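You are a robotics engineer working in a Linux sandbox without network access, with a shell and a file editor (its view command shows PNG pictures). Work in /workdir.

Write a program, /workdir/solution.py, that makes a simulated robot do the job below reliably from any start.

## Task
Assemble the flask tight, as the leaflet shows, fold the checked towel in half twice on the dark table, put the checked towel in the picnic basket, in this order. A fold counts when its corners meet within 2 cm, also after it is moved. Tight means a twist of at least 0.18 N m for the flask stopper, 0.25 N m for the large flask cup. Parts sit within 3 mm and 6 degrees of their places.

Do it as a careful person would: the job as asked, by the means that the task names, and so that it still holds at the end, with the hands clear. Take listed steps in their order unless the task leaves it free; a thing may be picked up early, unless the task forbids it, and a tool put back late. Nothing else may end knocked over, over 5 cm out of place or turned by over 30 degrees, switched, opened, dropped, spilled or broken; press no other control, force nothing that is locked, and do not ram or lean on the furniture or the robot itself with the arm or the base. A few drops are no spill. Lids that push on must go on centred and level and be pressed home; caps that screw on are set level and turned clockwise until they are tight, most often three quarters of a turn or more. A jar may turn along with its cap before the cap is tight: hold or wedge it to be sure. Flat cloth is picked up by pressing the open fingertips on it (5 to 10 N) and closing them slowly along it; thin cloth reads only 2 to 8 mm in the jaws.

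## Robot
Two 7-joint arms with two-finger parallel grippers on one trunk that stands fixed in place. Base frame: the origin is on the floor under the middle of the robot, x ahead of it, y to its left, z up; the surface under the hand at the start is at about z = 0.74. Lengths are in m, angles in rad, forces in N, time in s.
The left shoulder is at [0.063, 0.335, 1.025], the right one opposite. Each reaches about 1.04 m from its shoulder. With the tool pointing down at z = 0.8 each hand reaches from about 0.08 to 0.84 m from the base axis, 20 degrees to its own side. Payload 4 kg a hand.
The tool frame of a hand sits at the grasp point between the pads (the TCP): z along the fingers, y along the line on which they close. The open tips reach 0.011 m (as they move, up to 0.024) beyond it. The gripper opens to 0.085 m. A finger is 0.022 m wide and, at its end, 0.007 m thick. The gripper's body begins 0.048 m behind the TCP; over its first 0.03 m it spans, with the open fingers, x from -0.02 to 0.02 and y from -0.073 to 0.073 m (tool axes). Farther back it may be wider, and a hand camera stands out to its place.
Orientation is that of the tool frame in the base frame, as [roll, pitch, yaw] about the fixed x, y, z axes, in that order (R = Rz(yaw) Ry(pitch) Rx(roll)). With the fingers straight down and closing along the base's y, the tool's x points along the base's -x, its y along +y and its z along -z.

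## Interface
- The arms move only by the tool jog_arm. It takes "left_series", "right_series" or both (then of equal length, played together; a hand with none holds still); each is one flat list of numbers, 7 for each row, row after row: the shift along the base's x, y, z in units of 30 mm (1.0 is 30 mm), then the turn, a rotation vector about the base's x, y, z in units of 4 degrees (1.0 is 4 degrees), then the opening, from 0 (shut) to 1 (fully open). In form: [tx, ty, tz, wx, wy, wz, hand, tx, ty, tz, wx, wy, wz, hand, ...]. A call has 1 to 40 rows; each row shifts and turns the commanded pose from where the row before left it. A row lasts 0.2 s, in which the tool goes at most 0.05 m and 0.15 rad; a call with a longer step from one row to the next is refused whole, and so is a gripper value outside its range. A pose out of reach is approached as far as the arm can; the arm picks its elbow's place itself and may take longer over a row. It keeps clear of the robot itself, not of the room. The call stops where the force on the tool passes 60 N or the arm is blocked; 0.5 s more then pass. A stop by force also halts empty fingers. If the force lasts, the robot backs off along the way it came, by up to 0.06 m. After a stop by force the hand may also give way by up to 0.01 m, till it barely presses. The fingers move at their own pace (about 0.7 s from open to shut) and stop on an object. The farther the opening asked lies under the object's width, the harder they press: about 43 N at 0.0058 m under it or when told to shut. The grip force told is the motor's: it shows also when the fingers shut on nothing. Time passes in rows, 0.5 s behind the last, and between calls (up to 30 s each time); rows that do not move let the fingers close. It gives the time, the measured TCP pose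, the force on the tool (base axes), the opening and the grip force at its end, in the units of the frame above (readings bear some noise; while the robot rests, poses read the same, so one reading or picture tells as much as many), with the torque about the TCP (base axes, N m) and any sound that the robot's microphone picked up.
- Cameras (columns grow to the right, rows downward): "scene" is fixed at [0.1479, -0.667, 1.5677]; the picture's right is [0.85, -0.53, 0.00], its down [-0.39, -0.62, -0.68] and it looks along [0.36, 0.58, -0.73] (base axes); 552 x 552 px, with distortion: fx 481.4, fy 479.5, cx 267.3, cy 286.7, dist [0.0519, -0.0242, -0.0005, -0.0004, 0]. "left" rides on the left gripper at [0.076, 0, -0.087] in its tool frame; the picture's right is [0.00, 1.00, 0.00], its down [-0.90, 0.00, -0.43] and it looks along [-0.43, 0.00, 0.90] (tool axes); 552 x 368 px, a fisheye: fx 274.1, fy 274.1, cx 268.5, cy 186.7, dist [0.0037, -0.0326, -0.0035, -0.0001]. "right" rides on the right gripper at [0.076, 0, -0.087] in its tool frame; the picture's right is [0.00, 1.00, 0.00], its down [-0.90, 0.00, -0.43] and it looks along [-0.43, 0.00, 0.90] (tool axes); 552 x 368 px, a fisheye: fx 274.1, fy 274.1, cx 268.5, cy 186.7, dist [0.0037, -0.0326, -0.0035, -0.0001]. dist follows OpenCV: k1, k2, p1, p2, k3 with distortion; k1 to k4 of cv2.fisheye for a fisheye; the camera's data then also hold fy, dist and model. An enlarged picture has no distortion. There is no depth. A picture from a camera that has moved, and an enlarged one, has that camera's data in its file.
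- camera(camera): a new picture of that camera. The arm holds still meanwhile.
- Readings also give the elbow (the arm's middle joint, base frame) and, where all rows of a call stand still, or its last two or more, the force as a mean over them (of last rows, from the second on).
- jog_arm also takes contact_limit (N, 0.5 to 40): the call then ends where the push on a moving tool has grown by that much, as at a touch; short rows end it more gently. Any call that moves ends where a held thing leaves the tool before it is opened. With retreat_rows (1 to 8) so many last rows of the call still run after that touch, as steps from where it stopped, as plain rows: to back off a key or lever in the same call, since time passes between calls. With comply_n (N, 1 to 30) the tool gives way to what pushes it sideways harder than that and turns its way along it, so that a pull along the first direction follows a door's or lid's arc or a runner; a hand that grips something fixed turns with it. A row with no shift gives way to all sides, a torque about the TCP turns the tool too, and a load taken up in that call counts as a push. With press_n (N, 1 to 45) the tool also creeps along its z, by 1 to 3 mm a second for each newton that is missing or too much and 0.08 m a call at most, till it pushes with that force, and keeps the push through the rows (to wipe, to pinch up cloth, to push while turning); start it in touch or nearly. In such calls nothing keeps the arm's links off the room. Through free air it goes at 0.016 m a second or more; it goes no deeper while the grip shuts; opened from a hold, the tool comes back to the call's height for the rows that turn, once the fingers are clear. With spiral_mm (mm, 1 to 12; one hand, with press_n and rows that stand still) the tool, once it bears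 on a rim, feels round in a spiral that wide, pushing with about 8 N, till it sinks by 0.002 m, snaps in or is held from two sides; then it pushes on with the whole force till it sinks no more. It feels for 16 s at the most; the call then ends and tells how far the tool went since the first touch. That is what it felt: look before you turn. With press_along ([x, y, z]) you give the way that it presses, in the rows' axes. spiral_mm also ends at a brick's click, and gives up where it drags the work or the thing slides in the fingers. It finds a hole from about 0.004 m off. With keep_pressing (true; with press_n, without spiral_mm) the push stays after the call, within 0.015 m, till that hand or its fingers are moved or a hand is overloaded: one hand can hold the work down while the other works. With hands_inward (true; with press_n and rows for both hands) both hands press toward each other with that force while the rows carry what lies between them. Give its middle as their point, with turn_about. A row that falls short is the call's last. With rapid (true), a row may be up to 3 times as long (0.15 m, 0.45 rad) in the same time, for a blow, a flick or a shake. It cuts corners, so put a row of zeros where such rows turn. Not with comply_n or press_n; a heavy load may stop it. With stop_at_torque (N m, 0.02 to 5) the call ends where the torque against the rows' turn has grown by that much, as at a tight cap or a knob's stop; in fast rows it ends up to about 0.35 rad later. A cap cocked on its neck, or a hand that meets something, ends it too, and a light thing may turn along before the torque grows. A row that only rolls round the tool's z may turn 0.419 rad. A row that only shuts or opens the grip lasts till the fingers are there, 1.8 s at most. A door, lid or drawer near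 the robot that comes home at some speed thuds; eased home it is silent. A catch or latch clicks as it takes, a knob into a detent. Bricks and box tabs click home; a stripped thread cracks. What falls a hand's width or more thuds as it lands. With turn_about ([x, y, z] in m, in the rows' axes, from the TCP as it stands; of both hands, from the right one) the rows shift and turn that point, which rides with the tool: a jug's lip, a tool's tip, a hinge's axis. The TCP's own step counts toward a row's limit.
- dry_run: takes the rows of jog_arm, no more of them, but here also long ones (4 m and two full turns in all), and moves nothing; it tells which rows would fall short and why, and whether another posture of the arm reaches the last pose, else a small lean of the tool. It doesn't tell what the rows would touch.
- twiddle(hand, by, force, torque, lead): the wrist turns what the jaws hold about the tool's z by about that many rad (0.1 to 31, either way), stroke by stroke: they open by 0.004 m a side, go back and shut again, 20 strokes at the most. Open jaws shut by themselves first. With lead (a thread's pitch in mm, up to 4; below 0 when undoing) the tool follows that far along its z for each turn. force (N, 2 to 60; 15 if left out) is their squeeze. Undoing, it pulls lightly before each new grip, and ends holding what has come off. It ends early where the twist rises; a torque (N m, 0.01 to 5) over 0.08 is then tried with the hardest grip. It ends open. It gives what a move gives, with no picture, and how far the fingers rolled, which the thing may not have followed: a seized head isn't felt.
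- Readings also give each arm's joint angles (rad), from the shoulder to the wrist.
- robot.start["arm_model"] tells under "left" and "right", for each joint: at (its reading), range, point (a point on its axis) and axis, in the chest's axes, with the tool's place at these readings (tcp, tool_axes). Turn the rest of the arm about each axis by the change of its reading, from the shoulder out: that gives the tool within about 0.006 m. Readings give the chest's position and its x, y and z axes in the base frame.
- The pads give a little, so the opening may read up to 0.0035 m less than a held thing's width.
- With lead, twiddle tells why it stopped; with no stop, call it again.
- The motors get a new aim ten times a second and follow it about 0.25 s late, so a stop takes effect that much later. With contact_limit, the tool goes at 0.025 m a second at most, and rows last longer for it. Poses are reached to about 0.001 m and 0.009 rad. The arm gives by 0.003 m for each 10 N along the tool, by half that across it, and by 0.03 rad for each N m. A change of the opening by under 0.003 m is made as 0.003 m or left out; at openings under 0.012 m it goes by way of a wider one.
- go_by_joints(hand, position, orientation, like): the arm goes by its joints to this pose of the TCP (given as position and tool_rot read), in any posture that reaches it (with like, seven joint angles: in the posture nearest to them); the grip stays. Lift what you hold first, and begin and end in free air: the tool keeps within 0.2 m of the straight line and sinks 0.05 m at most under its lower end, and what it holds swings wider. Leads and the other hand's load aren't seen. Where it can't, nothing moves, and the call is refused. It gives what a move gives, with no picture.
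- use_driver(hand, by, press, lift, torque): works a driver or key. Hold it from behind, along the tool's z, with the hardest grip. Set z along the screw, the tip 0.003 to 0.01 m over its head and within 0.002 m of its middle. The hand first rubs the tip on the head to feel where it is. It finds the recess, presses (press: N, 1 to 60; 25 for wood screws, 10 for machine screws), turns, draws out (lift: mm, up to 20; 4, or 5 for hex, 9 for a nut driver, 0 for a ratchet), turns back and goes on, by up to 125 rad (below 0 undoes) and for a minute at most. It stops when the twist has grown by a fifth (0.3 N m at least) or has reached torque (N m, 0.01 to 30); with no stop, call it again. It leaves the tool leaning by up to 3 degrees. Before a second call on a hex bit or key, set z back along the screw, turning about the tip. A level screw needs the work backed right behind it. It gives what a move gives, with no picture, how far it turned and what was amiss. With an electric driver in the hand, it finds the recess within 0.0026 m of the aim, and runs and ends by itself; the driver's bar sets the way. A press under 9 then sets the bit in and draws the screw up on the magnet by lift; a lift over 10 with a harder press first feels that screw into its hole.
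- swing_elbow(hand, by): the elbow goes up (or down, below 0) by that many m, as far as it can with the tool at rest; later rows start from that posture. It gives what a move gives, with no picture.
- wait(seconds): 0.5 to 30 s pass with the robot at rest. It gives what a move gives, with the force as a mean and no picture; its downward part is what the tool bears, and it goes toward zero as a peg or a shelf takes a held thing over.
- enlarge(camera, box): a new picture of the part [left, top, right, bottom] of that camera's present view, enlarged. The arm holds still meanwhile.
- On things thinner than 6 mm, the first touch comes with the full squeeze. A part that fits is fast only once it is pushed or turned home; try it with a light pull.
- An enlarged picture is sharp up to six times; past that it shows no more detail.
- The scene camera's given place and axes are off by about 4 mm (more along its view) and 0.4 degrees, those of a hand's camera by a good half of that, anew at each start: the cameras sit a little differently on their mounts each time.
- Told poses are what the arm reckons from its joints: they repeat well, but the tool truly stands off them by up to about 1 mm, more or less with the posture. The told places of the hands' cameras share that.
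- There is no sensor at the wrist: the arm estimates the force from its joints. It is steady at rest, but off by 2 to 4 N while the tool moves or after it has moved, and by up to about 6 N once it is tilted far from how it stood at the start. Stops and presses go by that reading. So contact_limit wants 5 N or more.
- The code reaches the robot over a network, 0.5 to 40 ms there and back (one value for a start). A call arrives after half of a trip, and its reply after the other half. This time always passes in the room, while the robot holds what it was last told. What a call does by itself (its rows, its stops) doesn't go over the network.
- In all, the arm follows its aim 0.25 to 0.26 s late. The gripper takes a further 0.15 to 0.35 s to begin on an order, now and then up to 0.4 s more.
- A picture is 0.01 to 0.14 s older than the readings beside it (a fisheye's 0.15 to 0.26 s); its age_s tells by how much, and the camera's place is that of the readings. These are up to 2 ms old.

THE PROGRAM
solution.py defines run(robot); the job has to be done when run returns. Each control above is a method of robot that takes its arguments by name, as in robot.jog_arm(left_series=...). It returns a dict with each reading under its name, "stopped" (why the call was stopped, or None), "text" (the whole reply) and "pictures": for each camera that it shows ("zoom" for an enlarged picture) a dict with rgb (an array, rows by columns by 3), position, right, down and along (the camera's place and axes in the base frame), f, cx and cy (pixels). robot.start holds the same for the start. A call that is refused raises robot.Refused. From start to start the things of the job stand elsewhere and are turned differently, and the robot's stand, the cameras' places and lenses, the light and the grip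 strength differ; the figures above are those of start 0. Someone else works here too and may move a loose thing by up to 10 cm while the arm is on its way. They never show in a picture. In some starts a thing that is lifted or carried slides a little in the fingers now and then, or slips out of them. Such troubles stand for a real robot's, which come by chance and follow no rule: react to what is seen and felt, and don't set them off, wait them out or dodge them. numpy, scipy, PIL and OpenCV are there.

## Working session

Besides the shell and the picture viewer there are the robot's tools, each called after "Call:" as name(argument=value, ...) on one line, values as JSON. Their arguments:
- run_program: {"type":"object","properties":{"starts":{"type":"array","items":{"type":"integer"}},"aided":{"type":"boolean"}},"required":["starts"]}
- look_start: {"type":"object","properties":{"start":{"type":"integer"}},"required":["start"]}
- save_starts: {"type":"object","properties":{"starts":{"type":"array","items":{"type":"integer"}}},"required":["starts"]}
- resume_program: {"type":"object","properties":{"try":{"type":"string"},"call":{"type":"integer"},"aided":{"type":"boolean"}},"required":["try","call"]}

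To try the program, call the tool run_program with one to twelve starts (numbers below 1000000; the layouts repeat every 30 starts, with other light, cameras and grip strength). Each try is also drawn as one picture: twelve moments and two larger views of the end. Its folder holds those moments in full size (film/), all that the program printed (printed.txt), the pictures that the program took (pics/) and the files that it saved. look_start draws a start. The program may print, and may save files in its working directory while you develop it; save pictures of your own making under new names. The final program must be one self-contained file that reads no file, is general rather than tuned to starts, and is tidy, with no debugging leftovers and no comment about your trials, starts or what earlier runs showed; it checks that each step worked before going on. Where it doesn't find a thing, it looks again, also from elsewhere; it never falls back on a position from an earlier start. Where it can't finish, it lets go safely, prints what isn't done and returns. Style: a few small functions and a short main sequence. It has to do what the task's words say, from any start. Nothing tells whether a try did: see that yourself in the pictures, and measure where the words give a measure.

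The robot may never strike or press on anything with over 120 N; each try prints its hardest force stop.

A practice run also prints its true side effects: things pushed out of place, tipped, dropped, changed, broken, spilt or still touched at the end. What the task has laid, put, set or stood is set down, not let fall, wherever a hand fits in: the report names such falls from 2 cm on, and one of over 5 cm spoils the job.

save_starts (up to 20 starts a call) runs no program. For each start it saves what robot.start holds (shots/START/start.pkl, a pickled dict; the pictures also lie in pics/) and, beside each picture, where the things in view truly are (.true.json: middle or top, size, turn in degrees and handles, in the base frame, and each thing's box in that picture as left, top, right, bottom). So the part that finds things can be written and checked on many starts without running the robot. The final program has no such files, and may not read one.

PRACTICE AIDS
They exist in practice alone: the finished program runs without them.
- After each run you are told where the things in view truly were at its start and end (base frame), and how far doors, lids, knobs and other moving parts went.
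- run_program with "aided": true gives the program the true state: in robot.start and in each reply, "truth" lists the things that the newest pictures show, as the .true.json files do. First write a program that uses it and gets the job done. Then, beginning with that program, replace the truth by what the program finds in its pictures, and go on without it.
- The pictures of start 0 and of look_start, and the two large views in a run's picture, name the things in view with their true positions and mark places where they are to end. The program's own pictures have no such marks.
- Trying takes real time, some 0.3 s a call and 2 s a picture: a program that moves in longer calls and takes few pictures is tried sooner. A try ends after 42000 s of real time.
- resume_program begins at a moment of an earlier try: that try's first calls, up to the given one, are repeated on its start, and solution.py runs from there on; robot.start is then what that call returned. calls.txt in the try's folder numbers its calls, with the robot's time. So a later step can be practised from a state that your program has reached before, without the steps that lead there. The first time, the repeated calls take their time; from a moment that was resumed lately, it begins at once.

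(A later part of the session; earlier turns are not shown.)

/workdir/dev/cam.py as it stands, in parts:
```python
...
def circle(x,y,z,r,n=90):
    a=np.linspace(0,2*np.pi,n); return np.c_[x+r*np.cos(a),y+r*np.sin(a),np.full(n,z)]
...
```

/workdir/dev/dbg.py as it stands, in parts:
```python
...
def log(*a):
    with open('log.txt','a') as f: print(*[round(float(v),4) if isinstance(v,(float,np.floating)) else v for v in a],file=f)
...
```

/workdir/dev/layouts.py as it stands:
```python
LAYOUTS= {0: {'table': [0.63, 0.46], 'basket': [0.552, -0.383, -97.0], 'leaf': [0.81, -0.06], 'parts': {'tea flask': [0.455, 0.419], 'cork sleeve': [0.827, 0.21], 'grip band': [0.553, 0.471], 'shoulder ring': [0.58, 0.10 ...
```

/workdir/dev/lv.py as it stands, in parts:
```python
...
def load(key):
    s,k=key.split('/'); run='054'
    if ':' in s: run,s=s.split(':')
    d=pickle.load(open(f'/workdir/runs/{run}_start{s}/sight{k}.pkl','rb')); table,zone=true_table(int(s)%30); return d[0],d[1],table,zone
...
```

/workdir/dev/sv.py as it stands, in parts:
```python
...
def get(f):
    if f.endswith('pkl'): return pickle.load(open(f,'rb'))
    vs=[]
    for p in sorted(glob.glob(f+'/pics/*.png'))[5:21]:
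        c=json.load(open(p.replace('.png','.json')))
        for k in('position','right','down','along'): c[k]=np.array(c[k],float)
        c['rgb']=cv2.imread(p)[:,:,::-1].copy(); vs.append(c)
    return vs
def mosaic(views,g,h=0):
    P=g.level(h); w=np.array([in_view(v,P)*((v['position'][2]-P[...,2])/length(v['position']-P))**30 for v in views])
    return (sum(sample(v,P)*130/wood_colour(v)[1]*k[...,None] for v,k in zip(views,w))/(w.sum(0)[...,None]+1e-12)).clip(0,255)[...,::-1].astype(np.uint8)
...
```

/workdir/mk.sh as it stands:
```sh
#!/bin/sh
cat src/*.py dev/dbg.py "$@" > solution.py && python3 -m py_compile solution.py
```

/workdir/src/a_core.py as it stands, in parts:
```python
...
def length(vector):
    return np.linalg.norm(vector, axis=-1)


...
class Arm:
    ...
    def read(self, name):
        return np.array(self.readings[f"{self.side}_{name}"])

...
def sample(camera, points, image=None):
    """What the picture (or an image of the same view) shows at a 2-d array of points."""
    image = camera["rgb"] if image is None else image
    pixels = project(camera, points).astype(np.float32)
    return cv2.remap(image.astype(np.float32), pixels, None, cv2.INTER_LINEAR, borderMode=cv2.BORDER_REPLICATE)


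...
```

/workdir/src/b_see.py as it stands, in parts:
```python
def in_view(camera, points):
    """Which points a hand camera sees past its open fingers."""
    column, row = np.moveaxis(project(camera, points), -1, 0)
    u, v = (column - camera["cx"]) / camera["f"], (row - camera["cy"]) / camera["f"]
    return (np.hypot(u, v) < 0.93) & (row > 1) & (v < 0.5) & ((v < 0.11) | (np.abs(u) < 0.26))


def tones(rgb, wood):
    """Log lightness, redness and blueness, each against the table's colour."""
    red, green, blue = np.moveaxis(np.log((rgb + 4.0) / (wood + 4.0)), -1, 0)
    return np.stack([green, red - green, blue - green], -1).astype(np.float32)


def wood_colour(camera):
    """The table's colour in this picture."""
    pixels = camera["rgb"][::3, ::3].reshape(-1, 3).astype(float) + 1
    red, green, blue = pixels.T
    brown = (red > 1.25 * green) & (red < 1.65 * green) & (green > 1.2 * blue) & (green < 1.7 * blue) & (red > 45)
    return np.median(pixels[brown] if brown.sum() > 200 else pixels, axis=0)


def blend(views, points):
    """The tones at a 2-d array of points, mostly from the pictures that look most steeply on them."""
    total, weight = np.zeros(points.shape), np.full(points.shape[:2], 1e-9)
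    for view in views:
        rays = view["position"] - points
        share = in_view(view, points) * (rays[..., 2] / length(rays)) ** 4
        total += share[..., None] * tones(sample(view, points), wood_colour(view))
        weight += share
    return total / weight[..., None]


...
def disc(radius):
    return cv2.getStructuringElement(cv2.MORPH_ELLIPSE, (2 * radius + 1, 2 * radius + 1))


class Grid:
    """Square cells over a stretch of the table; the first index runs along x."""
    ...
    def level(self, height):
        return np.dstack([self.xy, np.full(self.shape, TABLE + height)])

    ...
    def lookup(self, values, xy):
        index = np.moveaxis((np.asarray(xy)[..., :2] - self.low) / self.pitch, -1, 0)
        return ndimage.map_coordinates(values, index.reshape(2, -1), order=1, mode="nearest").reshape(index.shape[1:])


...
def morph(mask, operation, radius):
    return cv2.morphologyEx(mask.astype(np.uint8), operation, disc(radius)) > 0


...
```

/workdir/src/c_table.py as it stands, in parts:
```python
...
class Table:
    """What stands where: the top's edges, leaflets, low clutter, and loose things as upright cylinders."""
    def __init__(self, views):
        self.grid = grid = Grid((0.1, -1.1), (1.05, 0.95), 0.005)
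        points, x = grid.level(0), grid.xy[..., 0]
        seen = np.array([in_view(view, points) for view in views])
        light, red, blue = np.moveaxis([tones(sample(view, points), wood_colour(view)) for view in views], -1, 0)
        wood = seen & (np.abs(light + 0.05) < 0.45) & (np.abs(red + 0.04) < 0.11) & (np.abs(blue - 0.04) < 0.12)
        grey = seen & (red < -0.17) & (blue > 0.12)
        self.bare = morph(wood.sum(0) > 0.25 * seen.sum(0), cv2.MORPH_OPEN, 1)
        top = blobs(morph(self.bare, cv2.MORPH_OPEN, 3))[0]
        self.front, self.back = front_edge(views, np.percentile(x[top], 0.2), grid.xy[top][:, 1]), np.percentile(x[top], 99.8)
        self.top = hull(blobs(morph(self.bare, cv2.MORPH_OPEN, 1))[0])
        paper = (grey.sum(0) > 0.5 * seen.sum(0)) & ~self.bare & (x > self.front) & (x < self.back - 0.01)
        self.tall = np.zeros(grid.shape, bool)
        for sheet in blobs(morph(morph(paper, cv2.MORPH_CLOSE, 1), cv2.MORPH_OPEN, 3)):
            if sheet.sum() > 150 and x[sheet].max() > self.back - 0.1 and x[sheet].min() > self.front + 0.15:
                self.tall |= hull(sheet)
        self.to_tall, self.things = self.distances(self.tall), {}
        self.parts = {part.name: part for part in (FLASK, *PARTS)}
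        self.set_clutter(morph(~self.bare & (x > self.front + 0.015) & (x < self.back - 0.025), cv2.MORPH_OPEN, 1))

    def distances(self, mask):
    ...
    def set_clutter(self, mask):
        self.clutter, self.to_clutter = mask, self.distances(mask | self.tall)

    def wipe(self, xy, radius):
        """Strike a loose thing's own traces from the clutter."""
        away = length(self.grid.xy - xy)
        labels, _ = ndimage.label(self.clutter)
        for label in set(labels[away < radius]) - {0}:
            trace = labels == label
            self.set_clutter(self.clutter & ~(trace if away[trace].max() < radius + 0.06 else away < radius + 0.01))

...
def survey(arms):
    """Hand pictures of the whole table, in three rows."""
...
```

```bash
cd /workdir && for s in 0 9 13 14 29; do echo "== $s"; grep -A400 -m1 "did not go on" runs/058_start$s/log.txt | grep -E "mishap l|measure tea flask|over seat|stopped" | head -4 | sed 's/np.float64//g; s/np.float32//g; s/array//g' | cut -c1-175; done; cat runs/058_start*/log.txt | grep "over seat" | awk '{print $3,$4}' | sort -g | awk '{printf "%s%s ", $1*1000, substr($2,1,1)}'; echo; grep -n "" runs/058_start0/calls.txt | sed -n '100,125p' | cut -c1-150
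```

```text
== 0
  mishap l t 230.4 [0.4564 0.4182 0.9441] [0.22 0.   0.  ] F [-0.9, 0.2, -1.9] T [-0.04, -0.15, 0.15] op 0.056 40.9
measure tea flask 0.162 [-0.0011  0.0033] c 1.8191 u 0.1066 r 0 true (([-0.7,  2.7]), 0)
over seat -0.0005 True
measure tea flask 0.162 [-0.0011  0.0032] c 1.8137 u 0.1007 r 0 true (([-0.8,  2.8]), 0)
== 9
  mishap l t 297.0 [0.5357 0.5075 0.9756] [0.36 0.   0.  ] F [-1.4, -0.6, 0.7] T [-0.06, -0.3, 0.06] op 0.0348 36.6
measure tea flask 0.179 [ 0.0041 -0.0027] c 1.5964 u 0.182 r 0.0125 true (([-1.2, -2.3]), 0)
over seat 0.0002 True
      > stopped: the twist at the wrist rose to the torque asked for
== 13
  mishap l t 141.9 [0.6094 0.4449 0.9936] [0.2 0.  0. ] F [0.4, 1.3, 0.5] T [-0.17, 0.01, -0.01] op 0.0612 29.2
measure tea flask 0.162 [0.0059 0.0024] c 1.5629 u 0.1303 r 0 true (([1.2, 1.6]), 0)
over seat -0.0011 True
measure tea flask 0.162 [0.0005 0.0017] c 1.5594 u 0.1445 r 0 true (([1.1, 1.3]), 0)
== 14
  mishap l t 243.1 [0.5507 0.2381 0.9907] [-0.19  0.    0.  ] F [0.0, -0.2, -1.4] T [0.13, 0.11, -0.02] op 0.0339 37.2
measure tea flask 0.162 [-0.0001 -0.0032] c 1.2073 u 0.0957 r 0 true (([ 0.1, -2.4]), 0)
over seat 0.0005 True
measure tea flask 0.17 [-0.0003 -0.0028] c 0.6299 u 0.1494 r 0.0967 true (([ 0.6, -2.2]), 0)
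== 29
  mishap l t 252.2 [0.4745 0.2802 0.944 ] [-0.12  0.    0.  ] F [0.7, -0.5, -1.4] T [-0.12, 0.25, -0.02] op 0.056 30.1
measure tea flask 0.162 [-0.0003 -0.0003] c 1.8433 u 0.0869 r 0 true (([ 0.6, -0.4]), 0)
over seat 0.0002 True
measure tea flask 0.162 [ 0.0001 -0.0007] c 1.8803 u 0.1113 r 0 true (([ 0.8, -0.5]), 0)
-5.8F -5.7F -4.2F -3.8T -2.6F -2.4T -2.2T -1.7T -1.4T -1.3T -1.3T -1.2T -1.2T -1.1T -1.1T -1.1T -1.1T -1F -1T -1T -0.8T -0.8T -0.7T -0.7T -0.7T -0.6T -0.6T -0.6T -0.6T -0.6T -0.6T -0.5T -0.5T -0.5T -0.5T -0.4T -0.4T -0.4T -0.4T -0.3T -0.3T -0.3T -0.3T -0.3T -0.2T -0.2T -0.2T -0.2T -0.2T 0T 0T 0T 0T 0T 0.1T 0.1T 0.1T 0.1T 0.1T 0.1T 0.1T 0.2T 0.2T 0.2T 0.2T 0.2T 0.2T 0.2T 0.3T 0.4T 0.4T 0.4T 0.4T 0.4T 0.4T 0.5T 0.5T 0.5T 0.5T 0.6T 0.6T 0.6T 0.7T 0.7T 0.9T 0.9T 1.1T 1.1T 1.1T 1.2T 1.4T 1.5T 1.7T 1.9T 1.9T 2.2T 2.2T 2.2T 2.3T 6.6T 16.5T 38.5T 42.4T 
100:100 163.9 s camera
101:101 166.1 s jog_arm
102:102 166.1 s camera
103:103 170.3 s jog_arm
104:104 170.3 s enlarge
105:105 170.5 s enlarge
106:106 174.1 s jog_arm
107:107 174.2 s enlarge
108:108 174.3 s enlarge
109:109 178.4 s jog_arm
110:110 179.7 s jog_arm
111:111 180.6 s jog_arm
112:112 181.3 s jog_arm
113:113 182.0 s jog_arm
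114:114 183.8 s jog_arm
115:115 184.8 s jog_arm
116:116 184.8 s enlarge
117:117 189.8 s jog_arm
118:118 189.8 s enlarge
119:119 190.8 s jog_arm
120:120 190.8 s enlarge
121:121 192.5 s jog_arm
122:122 193.4 s jog_arm
123:123 197.6 s jog_arm
124:124 198.8 s jog_arm
125:125 200.4 s jog_arm
```

```bash
cd /workdir && awk '$2>210 && $2<236' runs/058_start0/calls.txt | tr '\n' ';'; echo; c(){ grep -B$3 -A$4 -m1 "$2" runs/058_start$1/log.txt | sed 's/np.float64//g; s/np.float32//g; s/array//g' | cut -c1-170; echo; }; grep -A22 -m1 "460.4" runs/058_start11/log.txt | grep -v "^      >" | sed 's/np.float64//g; s/np.float32//g; s/array//g' | cut -c1-150;  grep -B2 -m1 "460.4" runs/058_start11/log.txt | cut -c1-150; c 29 "532.7" 3 2; grep "measure large" runs/058_start14/log.txt | cut -c1-110 | head -4
```

```text
133 210.8 s jog_arm;134 211.4 s jog_arm;135 213.3 s jog_arm;136 214.2 s jog_arm;137 214.2 s enlarge;138 221.8 s jog_arm;139 221.8 s enlarge;140 222.8 s jog_arm;141 222.8 s enlarge;142 224.6 s jog_arm;143 225.5 s jog_arm;144 226.2 s jog_arm;145 226.9 s jog_arm;146 229.3 s jog_arm;147 230.4 s jog_arm;148 233.5 s jog_arm;149 235.1 s jog_arm;
   !! 460.4 ['stopped in row 5 (left hand): the held thing left the tool; the commanded pose is now the measured one']
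MISHAP the left arm was stopped on its way
  mishap l t 460.4 [0.6868 0.4156 0.9273] [0.15 0.01 0.  ] F [-1.5, -0.3, 0.2] T [0.06, -0.3, 0.02] op 0.006 2.0
  mishap r t 460.4 [ 0.4198 -0.4791  1.1203] [0.  0.1 0. ] F [0.0, 0.0, 0.5] T [0.03, -0.13, 0.0] op 0.0849 0.1
examine large flask cup 0.4616 [0.7059 0.3441] 1.5708 1.8326 [((0.46), 1.6), ((0.23), 3.1)] {'centre': [0.705, 0.343, 0.767], 'yaw': -166.0, 'tilt': 9
measure large flask cup 0.062 [ 0.0045 -0.0091] c 0.0469 u 0.8791 r 0.0583 true (([ 3.5, -6.1]), 90)
  picked large flask cup l t 484.3 [0.7056 0.3431 0.7761] [-1.31  0.    0.  ] F [-1.0, -1.1, 1.1] T [0.11, -0.2, -0.21] op 0.054 42.1
   !! 486.0 ['stopped in row 5 (left hand): the held thing left the tool; the commanded pose is now the measured one']
MISHAP the left arm was stopped on its way
  mishap l t 486.0 [0.7056 0.3428 0.8893] [-1.3 -0.   0. ] F [-0.4, -0.2, 1.8] T [-0.08, 0.02, -0.06] op 0.0 34.3
  mishap r t 486.0 [ 0.4198 -0.4791  1.1203] [0.  0.1 0. ] F [-0.3, 0.1, -0.1] T [-0.01, -0.09, -0.11] op 0.0849 0.1
examine large flask cup 0.4871 [0.767  0.3939] 1.5708 1.9635 [((0.49), 1.6), ((0.22), 3.1)] {'centre': [0.766, 0.393, 0.767], 'yaw': 23.0, 'tilt': 90,
measure large flask cup 0.062 [-0.0017  0.0073] c 0.0492 u 1.0239 r 0.0659 true (([-0.7, 11.3]), 90)
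  picked large flask cup l t 516.0 [0.7672 0.3926 0.776 ] [-1.18  0.    0.  ] F [-3.0, -0.7, 1.7] T [-0.05, -0.5, -0.05] op 0.0537 42.3
   !! 522.3 ['stopped in row 26 (left hand): the held thing left the tool; the commanded pose is now the measured one']
MISHAP the left arm was stopped on its way
  mishap l t 522.3 [0.688  0.3697 0.8143] [ 1.37  0.01 -0.  ] F [-6.5, -1.5, 17.3] T [0.05, -0.27, 0.07] op 0.0207 10.4
  mishap r t 522.3 [ 0.4196 -0.4792  1.1203] [0.  0.1 0. ] F [-1.2, -0.2, 0.0] T [0.09, -0.15, -0.01] op 0.0849 0.0
measure large flask cup 0.062 [ 0.0002 -0.0019] c 0.3585 u 0.2744 r 0.0259 true (array([-0.8,  1.1]), 0)
  picked large flask cup l t 457.8 [0.6867 0.4156 0.8008] [0.15 0.   0.  ] F [-1.4, 1.2, 0.0] T [-0.28, -0.16, -0.06] op 0.0537 42.4
   !! 460.4 ['stopped in row 5 (left hand): the held thing left the tool; the commanded pose is now the measured one']
mounted flask stopper 505.0
measure small flask cup 0.048 [-0.0012 -0.0007] c 1.5157 u 0.2043 r 0.0102 true (([-0.2, -0.7]), 0)
  picked small flask cup l t 527.7 [ 0.3399 -0.1501  0.7896] [-1.05  0.    0.  ] F [0.8, -1.8, -0.6] T [0.29, 0.11, 0.01] op 0.044 30.3
   !! 532.7 ['stopped in row 19 (left hand): the held thing left the tool; the commanded pose is now the measured one']
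MISHAP the left arm was stopped on its way
  mishap l t 532.7 [0.3622 0.0083 1.0328] [-0.73  0.   -0.01] F [0.2, -1.0, -0.9] T [0.0, -0.1, 0.07] op 0.0288 1.5

measure large flask cup 0.062 [-0.0031  0.0005] c 0.2338 u 0.2403 r 0.3081 true (array([ 0.9, -2.5]), 0)
measure large flask cup 0.062 [-0.003   0.0007] c 0.229 u 0.25 r 0.3079 true (array([ 1. , -2.3]), 0)
measure large flask cup 0.062 [-0.0015 -0.0011] c 0.2381 u 0.2453 r 0.2966 true (array([ 0.5, -2.1]), 0)
measure large flask cup 0.062 [ 0.0031 -0.0011] c 0.2604 u 0.247 r 0.2808 true (array([ 1. , -2.1]), 0)
```

```bash
cd /workdir && cat runs/058_start*/log.txt | grep "^measure" | python3 -c "
import sys,re,collections
D=collections.defaultdict(list)
for l in sys.stdin:
    m=re.match(r'measure (.*?) (0\.\d+) \[(.*?)\] c (\S+) u (\S+) r (\S+) true \(array\(\[(.*?)\]\), (\d+)',l)
    if not m: continue
    e=[float(v) for v in m[7].split(',')]
    if max(map(abs,e))<5: D[m[1],m[2],m[8]].append([float(m[k]) for k in (4,5,6)])
import numpy as np
for k,v in sorted(D.items()): v=np.array(v); print(k,len(v),'c',np.round(np.percentile(v[:,0],[0,10,50]),2),'u',np.round(np.percentile(v[:,1],[50,90,100]),2),'r',np.round(np.percentile(v[:,2],[50,90,100]),2))
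"; awk '$2>430 && $2<520 && /enlarge/' runs/058_start14/calls.txt | head -30 | tr '\n' ';'; grep -n "mounted small" runs/058_start14/log.txt; ls runs/058_start14/pics | wc -l; ls runs/058_start14/pics | sed -n '150,160p'
```

```text
('cork sleeve', '0.06', '0') 16 c [0.33 0.41 0.87] u [0.13 0.29 0.41] r [0. 0. 0.]
('flask stopper', '0.023', '0') 13 c [0.62 0.66 0.81] u [0.23 0.27 0.29] r [0.02 0.06 0.07]
('grip band', '0.018', '0') 16 c [0.39 0.52 1.2 ] u [0.31 0.4  0.53] r [0. 0. 0.]
('large flask cup', '0.062', '0') 17 c [0.23 0.24 0.36] u [0.26 0.32 0.35] r [0.1  0.3  0.31]
('large flask cup', '0.062', '180') 2 c [0.34 0.34 0.34] u [0.31 0.32 0.32] r [0.81 0.82 0.82]
('large flask cup', '0.062', '90') 1 c [0.06 0.06 0.06] u [0.89 0.89 0.89] r [0.04 0.04 0.04]
('leaf infuser', '0.05', '0') 14 c [0.8  0.95 1.06] u [0.18 0.27 0.28] r [0.03 0.05 0.06]
('shoulder ring', '0.01', '0') 14 c [0.43 0.51 0.95] u [0.37 0.47 0.5 ] r [0. 0. 0.]
('small flask cup', '0.048', '0') 12 c [1.37 1.46 1.56] u [0.19 0.23 0.23] r [0.01 0.02 0.12]
('stopper seal', '0.012', '0') 13 c [0.8  0.88 0.99] u [0.22 0.24 0.28] r [0.01 0.02 0.02]
('tea flask', '0.162', '0') 105 c [0.75 1.2  1.57] u [0.12 0.17 0.19] r [0. 0. 0.]
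('tea flask', '0.162', '4') 5 c [0.34 0.75 1.41] u [0.18 0.44 0.61] r [0. 0. 0.]
('tea flask', '0.17', '0') 11 c [0.63 0.71 1.11] u [0.15 0.18 0.22] r [0.02 0.06 0.1 ]
('tea flask', '0.17', '4') 1 c [0.82 0.82 0.82] u [0.2 0.2 0.2] r [0.02 0.02 0.02]
('tea flask', '0.179', '0') 12 c [1.32 1.37 1.53] u [0.18 0.23 0.26] r [0.01 0.01 0.01]
('tea flask', '0.193', '0') 10 c [2.   2.18 2.28] u [0.19 0.22 0.25] r [0.02 0.05 0.05]
('tea flask', '0.198', '0') 10 c [1.23 1.27 1.46] u [0.16 0.19 0.21] r [0.01 0.05 0.11]
('tea flask', '0.202', '0') 17 c [0.32 0.53 0.73] u [0.24 0.27 0.28] r [0.05 0.17 0.23]
270 470.3 s enlarge;278 479.6 s enlarge;280 486.0 s enlarge;282 487.0 s enlarge;295 506.0 s enlarge;303 516.1 s enlarge;83:mounted small flask cup 499.3
384
339_left.png
341_zoom.json
341_zoom.png
343_left.json
343_left.png
345_left.json
345_left.png
347_left.json
347_left.png
349_left.json
349_left.png
```

```bash
cd /workdir && grep -l "), 4)" runs/058_start*/log.txt; f=$(grep -l "), 4)" runs/058_start*/log.txt | head -1); grep -v "^      >" $f | sed -n '11,60p' | grep -v "^slip" | sed 's/np.float64//g; s/np.float32//g; s/array//g' | cut -c1-140; grep -H -E "measure (cork sleeve|grip band).* c 0\.[34]" runs/058_start*/log.txt | cut -c6-130; python3 -c "
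import cv2,numpy as np,glob
fs=[glob.glob('runs/058_start14/pics/%03d_*.png'%k) for k in (294,295,296,303,304)]; print(fs)
ims=[cv2.resize(cv2.imread(f[0]),(300,300)) for f in fs if f]; cv2.imwrite('/tmp/m.png',np.hstack(ims))"
```

```text
runs/058_start21/log.txt
builder right
measure tea flask 0.162 [ 0.0016 -0.0016] c 1.6643 u 0.1765 r 0 true (([ 1.6, -0.6]), 0)
  picked tea flask r t 77.5 [ 0.7078 -0.2412  0.8955] [1.65 0.   0.  ] F [-1.3, 0.1, 2.7] T [-0.14, -0.17, 0.03] op 0.0471 39.2
measure tea flask 0.162 [0.0098 0.0048] c 0.3356 u 0.6076 r 0 true (([ 3.8, -0.2]), 4)
measure tea flask 0.162 [-0.0003 -0.002 ] c 1.3123 u 0.1587 r 0 true (([ 5.7, -0. ]), 4)
measure tea flask 0.162 [-0.0023  0.0003] c 1.5128 u 0.1177 r 0 true (([3.4, 0.3]), 4)
measure tea flask 0.162 [0.0002 0.0004] c 1.3982 u 0.1593 r 0 true (([5.8, 0.4]), 4)
measure tea flask 0.162 [0.0008 0.0028] c 1.494 u 0.1245 r 0 true (([6.5, 2.8]), 4)
calibrate [ 0.5307 -0.4482  0.0016  0.0012] [0.0001]
measure cork sleeve 0.06 [-0.0049 -0.0017] c 0.3276 u 0.3365 r 0 true (([ 0.1, -0.7]), 0)
measure cork sleeve 0.06 [0.0007 0.0006] c 0.415 u 0.4064 r 0 true (([ 1.7, -0.4]), 0)
  picked cork sleeve r t 137.7 [ 0.659  -0.045   0.8107] [0.45 0.   0.  ] F [-1.4, 0.5, 1.4] T [-0.04, 0.1, 0.09] op 0.0604 40.5
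measure tea flask 0.162 [0.0001 0.0003] c 1.3326 u 0.1536 r 0 true (([5.8, 0.2]), 4)
over seat 0.0022 True
mounted cork sleeve 160.5
measure grip band 0.018 [ 0.0011 -0.0016] c 0.3918 u 0.4248 r 0 true (([ 1.1, -1.6]), 0)
measure grip band 0.018 [-0.0019 -0.0027] c 0.5037 u 0.533 r 0 true (([ 0.1, -2.7]), 0)
  picked grip band r t 185.1 [ 0.6051 -0.3712  0.7665] [0.9 0.  0. ] F [-0.8, -0.4, 2.1] T [0.05, -0.06, -0.11] op 0.0604 39.6
measure tea flask 0.162 [-0.0032  0.0064] c 1.4137 u 0.1983 r 0 true (([3.4, 3.2]), 4)
over seat 0.0424 True
   !! 205.2 ['stopped in row 3 (right hand): it sank and bears again, or is held from two sides; the commanded pose is now the measured one'
  spiral r t 205.2 [ 0.5254 -0.4436  0.858 ] [-0.23  0.03 -0.03] F [-1.7, 1.7, 1.0] T [-0.3, -0.15, -0.07] op 0.0604 39.0
over seat 0.0015 True
mounted grip band 210.9
measure shoulder ring 0.01 [-0.0006 -0.0031] c 0.4771 u 0.367 r 0 true (([ 0.4, -2.1]), 0)
  picked shoulder ring r t 220.6 [ 0.5442 -0.2157  0.7603] [0.3 0.  0. ] F [-1.3, 0.7, 7.5] T [-0.37, 0.05, -0.09] op 0.0559 39.4
measure tea flask 0.162 [ 0.0015 -0.0019] c 1.3807 u 0.1804 r 0 true (([3.8, 2.8]), 4)
over seat 0.0019 True
mounted shoulder ring 241.1
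measure leaf infuser 0.05 [-0.0041 -0.0005] c 1.0903 u 0.2416 r 0.0503 true (([ 0.9, -0.5]), 0)
  picked leaf infuser r t 254.9 [0.5797 0.064  0.8083] [0.6 0.  0. ] F [-0.7, 0.4, 1.0] T [-0.14, 0.13, -0.01] op 0.0346 39.5
measure tea flask 0.162 [ 0.0011 -0.0013] c 1.4187 u 0.1787 r 0 true (([3.8, 3.1]), 4)
over seat 0.0022 True
mounted leaf infuser 278.9
measure stopper seal 0.012 [ 0.0001 -0.0023] c 1.0373 u 0.2273 r 0.0119 true (([ 1.1, -1.3]), 0)
  picked stopper seal r t 291.8 [ 0.5962 -0.1371  0.7681] [0.3 0.  0. ] F [0.1, -0.4, 0.6] T [0.05, 0.27, 0.15] op 0.035 39.4
measure tea flask 0.17 [ 0.003  -0.0029] c 0.8203 u 0.1988 r 0.0203 true (([4.5, 1.4]), 4)
over seat 0.0017 True
mounted stopper seal 311.3
measure flask stopper 0.023 [-0.0012 -0.    ] c 1.0029 u 0.1632 r 0.0117 true (([ 0.8, -1. ]), 0)
  picked flask stopper r t 322.3 [ 0.4615 -0.3413  0.7745] [0.15 0.   0.  ] F [-1.0, 0.2, 0.3] T [-0.06, -0.02, 0.03] op 0.035 40.0
measure tea flask 0.179 [ 0.0021 -0.003 ] c 1.1257 u 0.1457 r 0.0126 true (([5. , 1.7]), 4)
over seat 0.0014 True
  holding l t 352.1 [ 0.5274 -0.4453  0.8308] [-1.01  1.36 -0.02] F [-5.2, 2.5, 13.6] T [0.31, 0.07, -0.15] op 0.0604 40.2
058_start0/log.txt:measure cork sleeve 0.06 [-0.0013 -0.0003] c 0.414 u 0.2078 r 0 true (array([-0.3,  3.7]), 0)
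058_start13/log.txt:measure cork sleeve 0.06 [-0.0006  0.0005] c 0.4247 u 0.2372 r 0 true (array([0.4, 2.5]), 0)
058_start13/log.txt:measure cork sleeve 0.06 [ 0.0011 -0.0031] c 0.422 u 0.1802 r 0 true (array([ 2.1, -1.1]), 0)
058_start14/log.txt:measure cork sleeve 0.06 [0.0016 0.0019] c 0.4429 u 0.1291 r 0 true (array([ 1.6, -2.1]), 0)
058_start21/log.txt:measure cork sleeve 0.06 [-0.0049 -0.0017] c 0.3276 u 0.3365 r 0 true (array([ 0.1, -0.7]), 0)
058_start21/log.txt:measure cork sleeve 0.06 [0.0007 0.0006] c 0.415 u 0.4064 r 0 true (array([ 1.7, -0.4]), 0)
058_start21/log.txt:measure grip band 0.018 [ 0.0011 -0.0016] c 0.3918 u 0.4248 r 0 true (array([ 1.1, -1.6]), 0)
[[], [], [], [], []]Traceback (most recent call last):
  File "<string>", line 4, in <module>
    ims=[cv2.resize(cv2.imread(f[0]),(300,300)) for f in fs if f]; cv2.imwrite('/tmp/m.png',np.hstack(ims))
                                                                                            ~~~~~~~~~^^^^^
    return _nx.concatenate(arrs, 1, dtype=dtype, casting=casting)
           ~~~~~~~~~~~~~~~^^^^^^^^^^^^^^^^^^^^^^^^^^^^^^^^^^^^^^^
ValueError: need at least one array to concatenate
```

```bash
cd /workdir && ls runs/058_start14/pics | tr '\n' ' ' | cut -c1-100; python3 - <<'EOF'
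import pickle,cv2,numpy as np,glob,json
exec(open('/workdir/dev/sv.py').read().split("if __name__")[0])
ims=[]
for s in (21,1):
  for f in ('survey.pkl','survey2.pkl'):
    views=pickle.load(open(f'runs/058_start{s}/{f}','rb')); t=Table(views)
    g=Grid((0.2,-0.8),(0.9,0.7),0.0025); im=mosaic(views,g)
    m=t.grid.lookup(t.clutter*1.0,g.xy)>0.5; im[m&~morph(m,cv2.MORPH_ERODE,1)]=(0,255,0)
    p={21:[(0.527,-0.445),(0.553,0.302)],1:[(0.52,0.415)]}[s]
    for q in p: cv2.circle(im,tuple(int(v) for v in ((np.array(q)-g.low)/g.pitch)[::-1]),12,(0,0,255),1)
    ims.append(im[::-1,::-1])
cv2.imwrite('/tmp/m.png',np.vstack([np.hstack(ims[:2]),np.hstack(ims[2:])]))
EOF
```

```text
000_left.json 000_left.png 000_right.json 000_right.png 000_scene.json 000_scene.png 001_left.json 0
```

View /tmp/m.png

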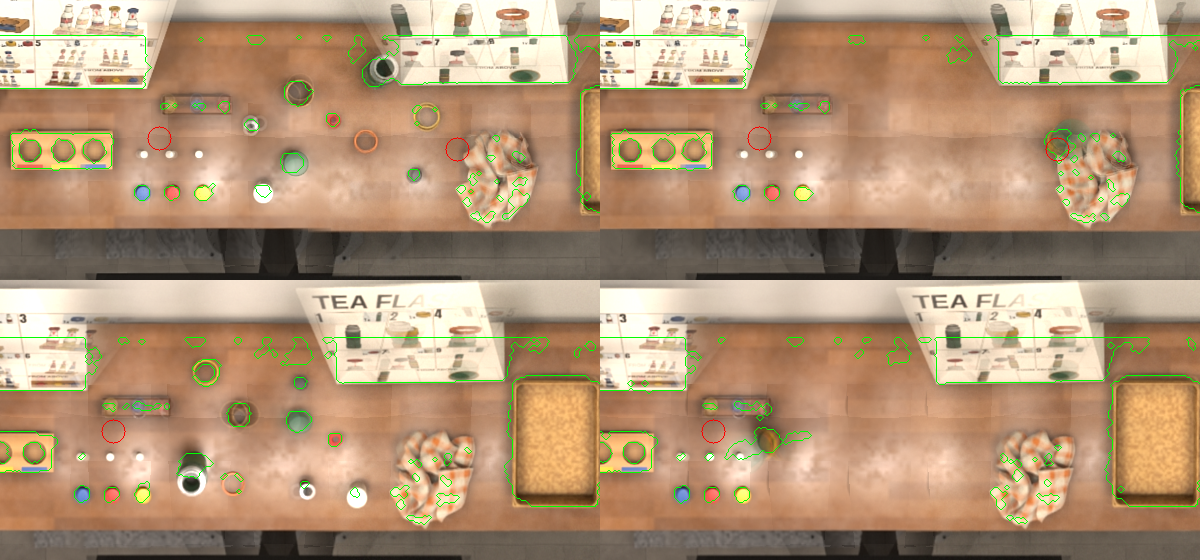

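```bash
cd /workdir && cat > /tmp/cl.py <<'EOF'
import pickle,cv2,numpy as np,glob,json,sys
exec(open('/workdir/dev/sv.py').read().split("if __name__")[0])
def edginess(views,grid):
    fine=Grid(grid.low,grid.low+np.array(grid.shape)*grid.pitch,grid.pitch/2); points=fine.level(0.005)
    total,weight=0,1e-9
    for view in views:
        rays=view['position']-points
        share=cv2.erode(in_view(view,points).astype(np.uint8),disc(2))*(rays[...,2]/length(rays))**4
        image=cv2.GaussianBlur(tones(sample(view,points),wood_colour(view))*np.float32([0.6,1.5,1]),(0,0),1)
        edges=cv2.dilate(length(np.concatenate(np.gradient(image,axis=(0,1)),-1)),disc(2))
        total+=share*np.log(edges+0.005); weight+=share
    return np.exp(total/weight)*(weight>1e-3),fine
ims=[]
for s in map(int,sys.argv[1:]):
    views=pickle.load(open(f'runs/058_start{s}/survey.pkl','rb')); t=Table(views)
    g=Grid((0.2,-0.8),(0.92,0.8),0.0028); im=mosaic(views,g)
    e,f=edginess(views,t.grid); E=f.lookup(e,g.xy)
    m=E>0.035; im[m&~morph(m,cv2.MORPH_ERODE,1)]=(0,255,0)
    ims.append(np.hstack([im[::-1,::-1],cv2.applyColorMap(np.uint8(np.clip(E/0.07,0,1)*255),cv2.COLORMAP_JET)[::-1,::-1]]))
cv2.imwrite('/tmp/m.png',np.vstack(ims))
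EOF
python3 /tmp/cl.py 21 0 14 29
```

```text
(no output)
```

View /tmp/m.png

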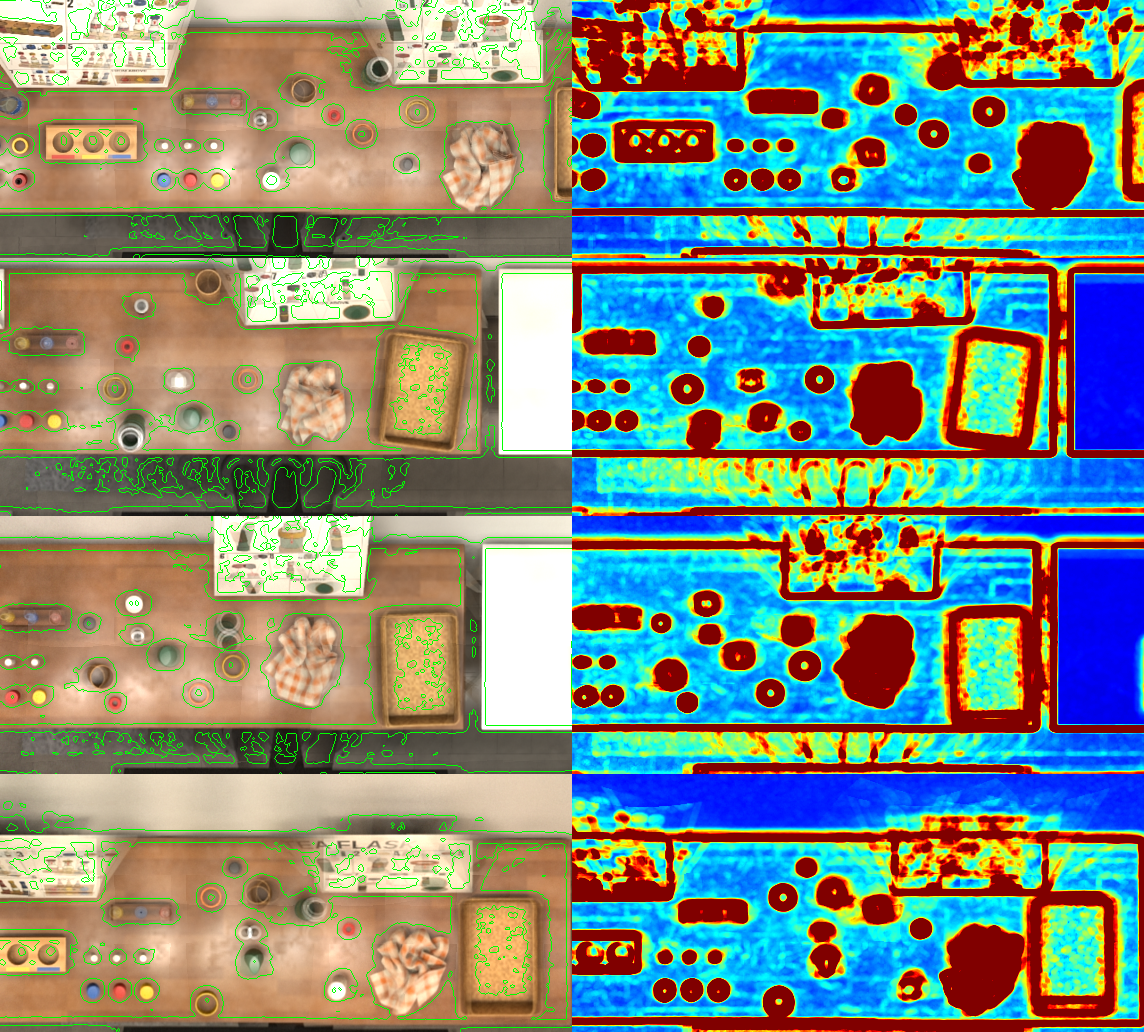

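```bash
cd /workdir && cat > /tmp/sub.py <<'EOF'
def sub(f,a,b,n=1):
    f='/workdir/'+f; s=open(f).read(); assert s.count(a)>=1,(f,a); assert n==0 or s.count(a)==n,(f,a,s.count(a)); open(f,'w').write(s.replace(a,b))
def between(f,a,b,new):
    f='/workdir/'+f; s=open(f).read(); i=s.index(a); j=s.index(b,i+1) if b else len(s); open(f,'w').write(s[:i]+new+s[j:])
EOF
cp /tmp/sub.py dev/sub.py; python3 - <<'EOF'
exec(open('/workdir/dev/sub.py').read())
sub('src/b_see.py','''def blend(views, points):
    """The tones at a 2-d array of points, mostly from the pictures that look most steeply on them."""
    total, weight = np.zeros(points.shape), np.full(points.shape[:2], 1e-9)
    for view in views:
        rays = view["position"] - points
        share = in_view(view, points) * (rays[..., 2] / length(rays)) ** 4
        total += share[..., None] * tones(sample(view, points), wood_colour(view))
        weight += share
    return total / weight[..., None]
''','''def blend(views, points, feature=lambda image: image):
    """The tones (or a feature of them) at a 2-d array of points, mostly from the pictures that look steeply on them."""
    total, weight = 0, 1e-9
    for view in views:
        rays = view["position"] - points
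        share = (in_view(view, points) * (rays[..., 2] / length(rays)) ** 4)[..., None]
        total += share * feature(tones(sample(view, points), wood_colour(view)))
        weight += share
    return total / weight


def edginess(image):
    """The log strength of the clearest edge near each cell."""
    image = cv2.GaussianBlur(image * np.float32([0.6, 1.5, 1]), (0, 0), 1)
    edges = length(np.concatenate(np.gradient(image, axis=(0, 1)), -1))
    return np.log(cv2.dilate(edges, disc(2)) + 0.005)[..., None]
''')
sub('src/c_table.py','''        self.set_clutter(morph(~self.bare & (x > self.front + 0.015) & (x < self.back - 0.025), cv2.MORPH_OPEN, 1))
''','''        edges = blend(views, Grid(grid.low, grid.xy[-1, -1] + 0.001, grid.pitch / 2).level(0.005), edginess)[::2, ::2, 0]
        busy = (edges > np.median(edges[top]) + 0.9) & (x > self.front + 0.015) & (x < self.back - 0.025)
        self.set_clutter(morph(ndimage.binary_fill_holes(busy), cv2.MORPH_ERODE, 1) | ~self.top & (np.abs(x - self.front - 0.25) < 0.22))
''')
sub('src/c_table.py',"away < radius + 0.01))","away < radius + 0.025))")
EOF
./mk.sh dev/layouts.py dev/cloth.py; cat > /tmp/cl.py <<'EOF'
import pickle,cv2,numpy as np,glob,json,sys,time
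exec(open('/workdir/dev/sv.py').read().split("if __name__")[0])
ims=[]
for s in map(int,sys.argv[1:]):
    views=pickle.load(open(f'runs/058_start{s}/survey.pkl','rb')); t0=time.time(); t=Table(views); t1=time.time()-t0
    g=Grid((0.2,-1.0),(0.92,0.9),0.0034); im=mosaic(views,g)
    for n,xy in LAYOUTS[s]['parts'].items(): t.wipe(np.array(xy),t.parts[n].radius)
    for M,c in((t.clutter,(0,255,0)),(t.tall,(255,0,0))):
        m=t.grid.lookup(M*1.0,g.xy)>0.5; im[m&~morph(m,cv2.MORPH_ERODE,1)]=c
    ims.append(im[::-1,::-1])
print(t1)
cv2.imwrite('/tmp/m.png',np.vstack([np.hstack(ims[i:i+2]) for i in range(0,len(ims),2)]))
EOF
python3 /tmp/cl.py 0 1 7 9 11 13 14 20 21 23 25 29
```

```text
1.3977282047271729
```

View /tmp/m.png

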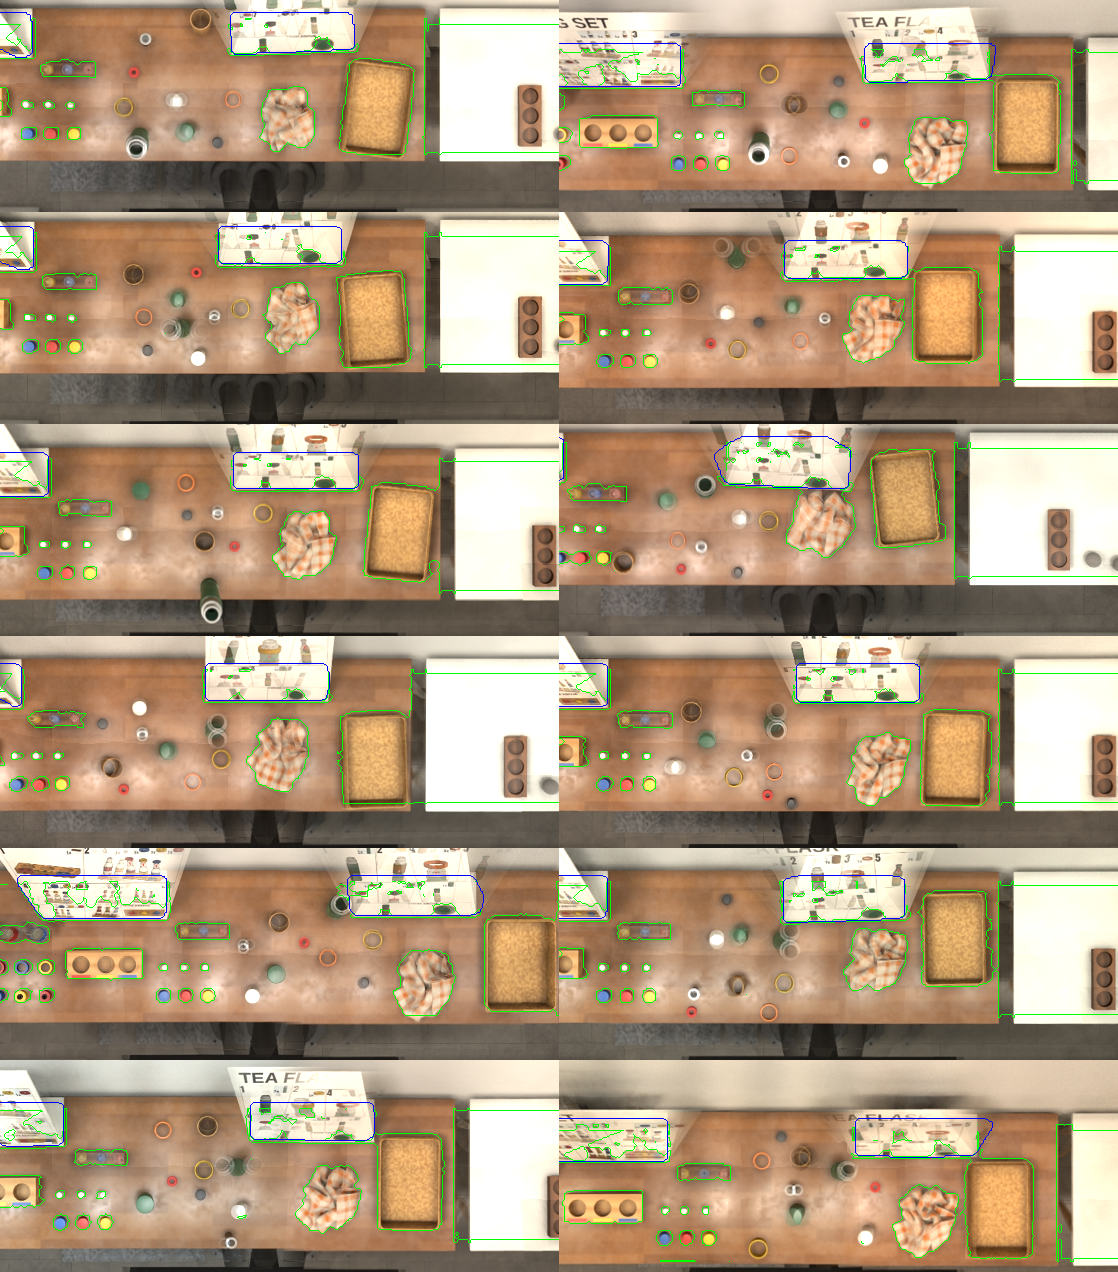

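```bash
cd /workdir && cat runs/058_start*/log.txt | grep "^measure" | python3 -c "
import sys,re,collections
D=collections.defaultdict(list)
for l in sys.stdin:
    m=re.match(r'measure (.*?) (0\.\d+) \[(.*?)\] c (\S+) u (\S+) r (\S+) true \(array\(\[(.*?)\]\), (\d+)',l)
    if not m: continue
    e=[float(v) for v in m[7].split(',')]
    if max(map(abs,e))>=5 and m[8]!='4': D[m[1]].append('%.2f/%.2f/%d'%(float(m[4]),float(m[5]),max(map(abs,e))))
for k,v in D.items(): print(k,*v)
"; grep -B6 -A1 "FAILED" runs/058_start9/log.txt | grep -v "^      >" | cut -c1-200; grep -A3 "^  end r" runs/058_start9/log.txt | cut -c1-200; tail -4 runs/058_start9/calls.txt; grep -E "holding" runs/058_start9/log.txt | cut -c1-120; grep -E "twiddle" -A4 runs/058_start*/log.txt | grep -E "rolled" | awk '{printf "%s ",$NF}'; grep "slip" runs/058_start*/log.txt | grep -vE "slip \[ ?-?0\.[ 3]* +-?0\.[ 3]*\]"
```

```text
grip band 0.04/0.76/256 0.06/0.82/22
large flask cup 0.05/0.88/6 0.05/1.02/11
cork sleeve 0.07/0.54/7 0.06/0.34/122
tea flask 1.55/0.20/5 1.06/0.19/6 0.47/0.18/5 0.44/0.21/5
small flask cup 0.03/0.56/50 0.09/0.50/150 0.02/0.65/107 0.03/0.67/137 0.11/0.53/150 0.09/0.74/355 0.02/0.71/230 0.08/0.87/485 0.02/0.84/531 0.10/0.49/151 0.09/0.73/354 0.02/0.73/230 0.08/0.89/488 0.02/0.86/530 0.09/0.50/151 0.08/0.85/546
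mounted small flask cup 482.2
measure large flask cup 0.062 [-0.0007 -0.0011] c 0.4883 u 0.2518 r 0.0266 true (array([-1.7, -1.1]), 0)
  picked large flask cup l t 493.9 [0.5974 0.1063 0.8003] [-0.45  0.    0.  ] F [0.1, 0.0, 1.0] T [-0.07, -0.1, 0.0] op 0.0544 36.8
measure tea flask 0.198 [-0.0004 -0.002 ] c 1.5929 u 0.1705 r 0.0104 true (array([-1., -2.]), 0)
slip [0. 0.]
over seat -0.0017 True
FAILED it found no way there; nothing moved
  end l t 514.9 [0.5419 0.5142 0.9447] [ 0.37 -0.   -0.  ] F [-2.7, -2.4, 9.3] T [0.02, -0.08, 0.15] op 0.0544 36.4
  end r t 514.9 [ 0.4198 -0.4785  1.1196] [0.  0.1 0. ] F [-1.4, -0.3, -0.1] T [0.0, -0.06, -0.32] op 0.0852 0.1
300 509.2 s jog_arm
301 512.9 s jog_arm
302 514.2 s jog_arm
303 514.9 s jog_arm
  holding r t 359.9 [0.5414 0.5069 0.8326] [1.05 1.37 0.  ] F [-0.7, -11.0, 12.3] T [-0.1, 0.37, 0.11] op 0.0608 36.4
12.601 0.0 9.46 0.14 12.601 0.0 9.442 0.017 12.322 0.017 9.617 0.017 12.566 0.017 9.547 0.017 12.252 0.017 9.111 0.0 12.566 0.017 9.425 0.017 12.427 0.017 9.39 0.035 12.252 0.0 9.215 0.017 12.252 0.035 9.076 0.017 12.601 0.0 12.427 0.0 9.39 0.0 12.252 0.0 runs/058_start0/log.txt:slip [-0.3 -0.6]
runs/058_start1/log.txt:slip [ 0.3 -0.6]
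runs/058_start13/log.txt:slip [0.  1.2]
runs/058_start13/log.txt:slip [ 0.3 -0.6]
runs/058_start14/log.txt:slip [-0.9  0.3]
runs/058_start14/log.txt:slip [-0.6  0.3]
runs/058_start14/log.txt:slip [-0.3 -0.6]
runs/058_start14/log.txt:slip [ 0.3 -0.6]
runs/058_start20/log.txt:slip [ 3.9 -6. ]
runs/058_start20/log.txt:slip [0.3 0.9]
runs/058_start20/log.txt:slip [0.  0.6]
runs/058_start21/log.txt:slip [0.6 0.3]
runs/058_start21/log.txt:slip [0.6 0.6]
runs/058_start21/log.txt:slip [0.3 0.6]
runs/058_start21/log.txt:slip [0.6 0.6]
runs/058_start25/log.txt:slip [ 0.  -0.6]
runs/058_start25/log.txt:slip [0.6 0. ]
runs/058_start29/log.txt:slip [ 0.  -0.6]
runs/058_start7/log.txt:slip [-0.3 -0.9]
runs/058_start7/log.txt:slip [0.  0.6]
runs/058_start7/log.txt:slip [-0.3 -0.6]
runs/058_start7/log.txt:slip [-0.3  0.6]
runs/058_start9/log.txt:slip [0.3 0.6]
runs/058_start9/log.txt:slip [0.  0.6]
runs/058_start9/log.txt:slip [0.6 0. ]
```

```bash
cd /workdir && grep -A7 "twiddle" runs/058_start7/log.txt | cut -c1-190 | sed -n '1,9p;17,26p'; grep -A8 "slid in" runs/058_start20/log.txt | head -3 | cut -c1-150;  grep -B4 "slid in" runs/058_start20/log.txt | cut -c1-150
```

```text
  twiddle l t 357.2 [0.51   0.2981 0.9483] [-2.33 -0.01  0.  ] F [-0.9, 0.4, -0.1] T [0.03, -0.13, 0.04] op 0.0512 0.1
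      > fingers rolled: 12.427
      > strokes: 6
      > stopped: the twist at the wrist rose to the torque asked for
    {'centre': [0.511, 0.299, 0.921], 'yaw': -96.0, 'tilt': 0, 'foot_top_z': [0.91, 0.933]}
  twiddle l t 369.6 [0.5091 0.2989 0.9481] [-2.34 -0.01  0.  ] F [-2.1, 1.1, -0.1] T [-0.28, -0.22, 0.05] op 0.0512 0.1
      > fingers rolled: 0.0
      > strokes: 2
      > stopped: the twist at the wrist rose to the torque asked for
      > strokes: 5
      > stopped: the twist at the wrist rose to the torque asked for
    {'centre': [0.513, 0.304, 0.911], 'yaw': -83.0, 'tilt': 0, 'foot_top_z': [0.88, 0.942]}
  twiddle l t 524.0 [0.5114 0.3036 0.9443] [-2.46 -0.01  0.  ] F [-1.6, -1.0, 0.6] T [0.11, -0.24, -0.05] op 0.0664 0.1
      > fingers rolled: 0.0
      > strokes: 2
      > stopped: the twist at the wrist rose to the torque asked for
    {'centre': [0.513, 0.305, 0.911], 'yaw': -86.0, 'tilt': 0, 'foot_top_z': [0.88, 0.942]}
mounted large flask cup 540.0
measure tea flask 0.202 [-0.0024  0.0018] c 1.0271 u 0.2364 r 0.0467 true (array([-3.7,  0.5]), 0)
MISHAP the cork sleeve slid in the fingers
  mishap l t 118.5 [0.5657 0.2463 1.0023] [-0.15  0.    0.  ] F [-1.2, 0.1, -0.2] T [0.05, -0.14, 0.12] op 0.0601 23.4
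      > 2.67 times; it has an f, cx and cy of its own
measure cork sleeve 0.06 [-0.0003 -0.0008] c 1.2578 u 0.1166 r 0 true (array([ 1.7, -1.8]), 0)
  picked cork sleeve l t 110.6 [0.6589 0.4423 0.8102] [-0.3  0.   0. ] F [0.5, -0.3, 0.0] T [-0.07, 0.22, -0.03] op 0.0603 24.5
measure tea flask 0.162 [-0.0002 -0.0003] c 1.174 u 0.1691 r 0 true (array([ 0.7, -1.7]), 0)
slip [ 3.9 -6. ]
MISHAP the cork sleeve slid in the fingers
```

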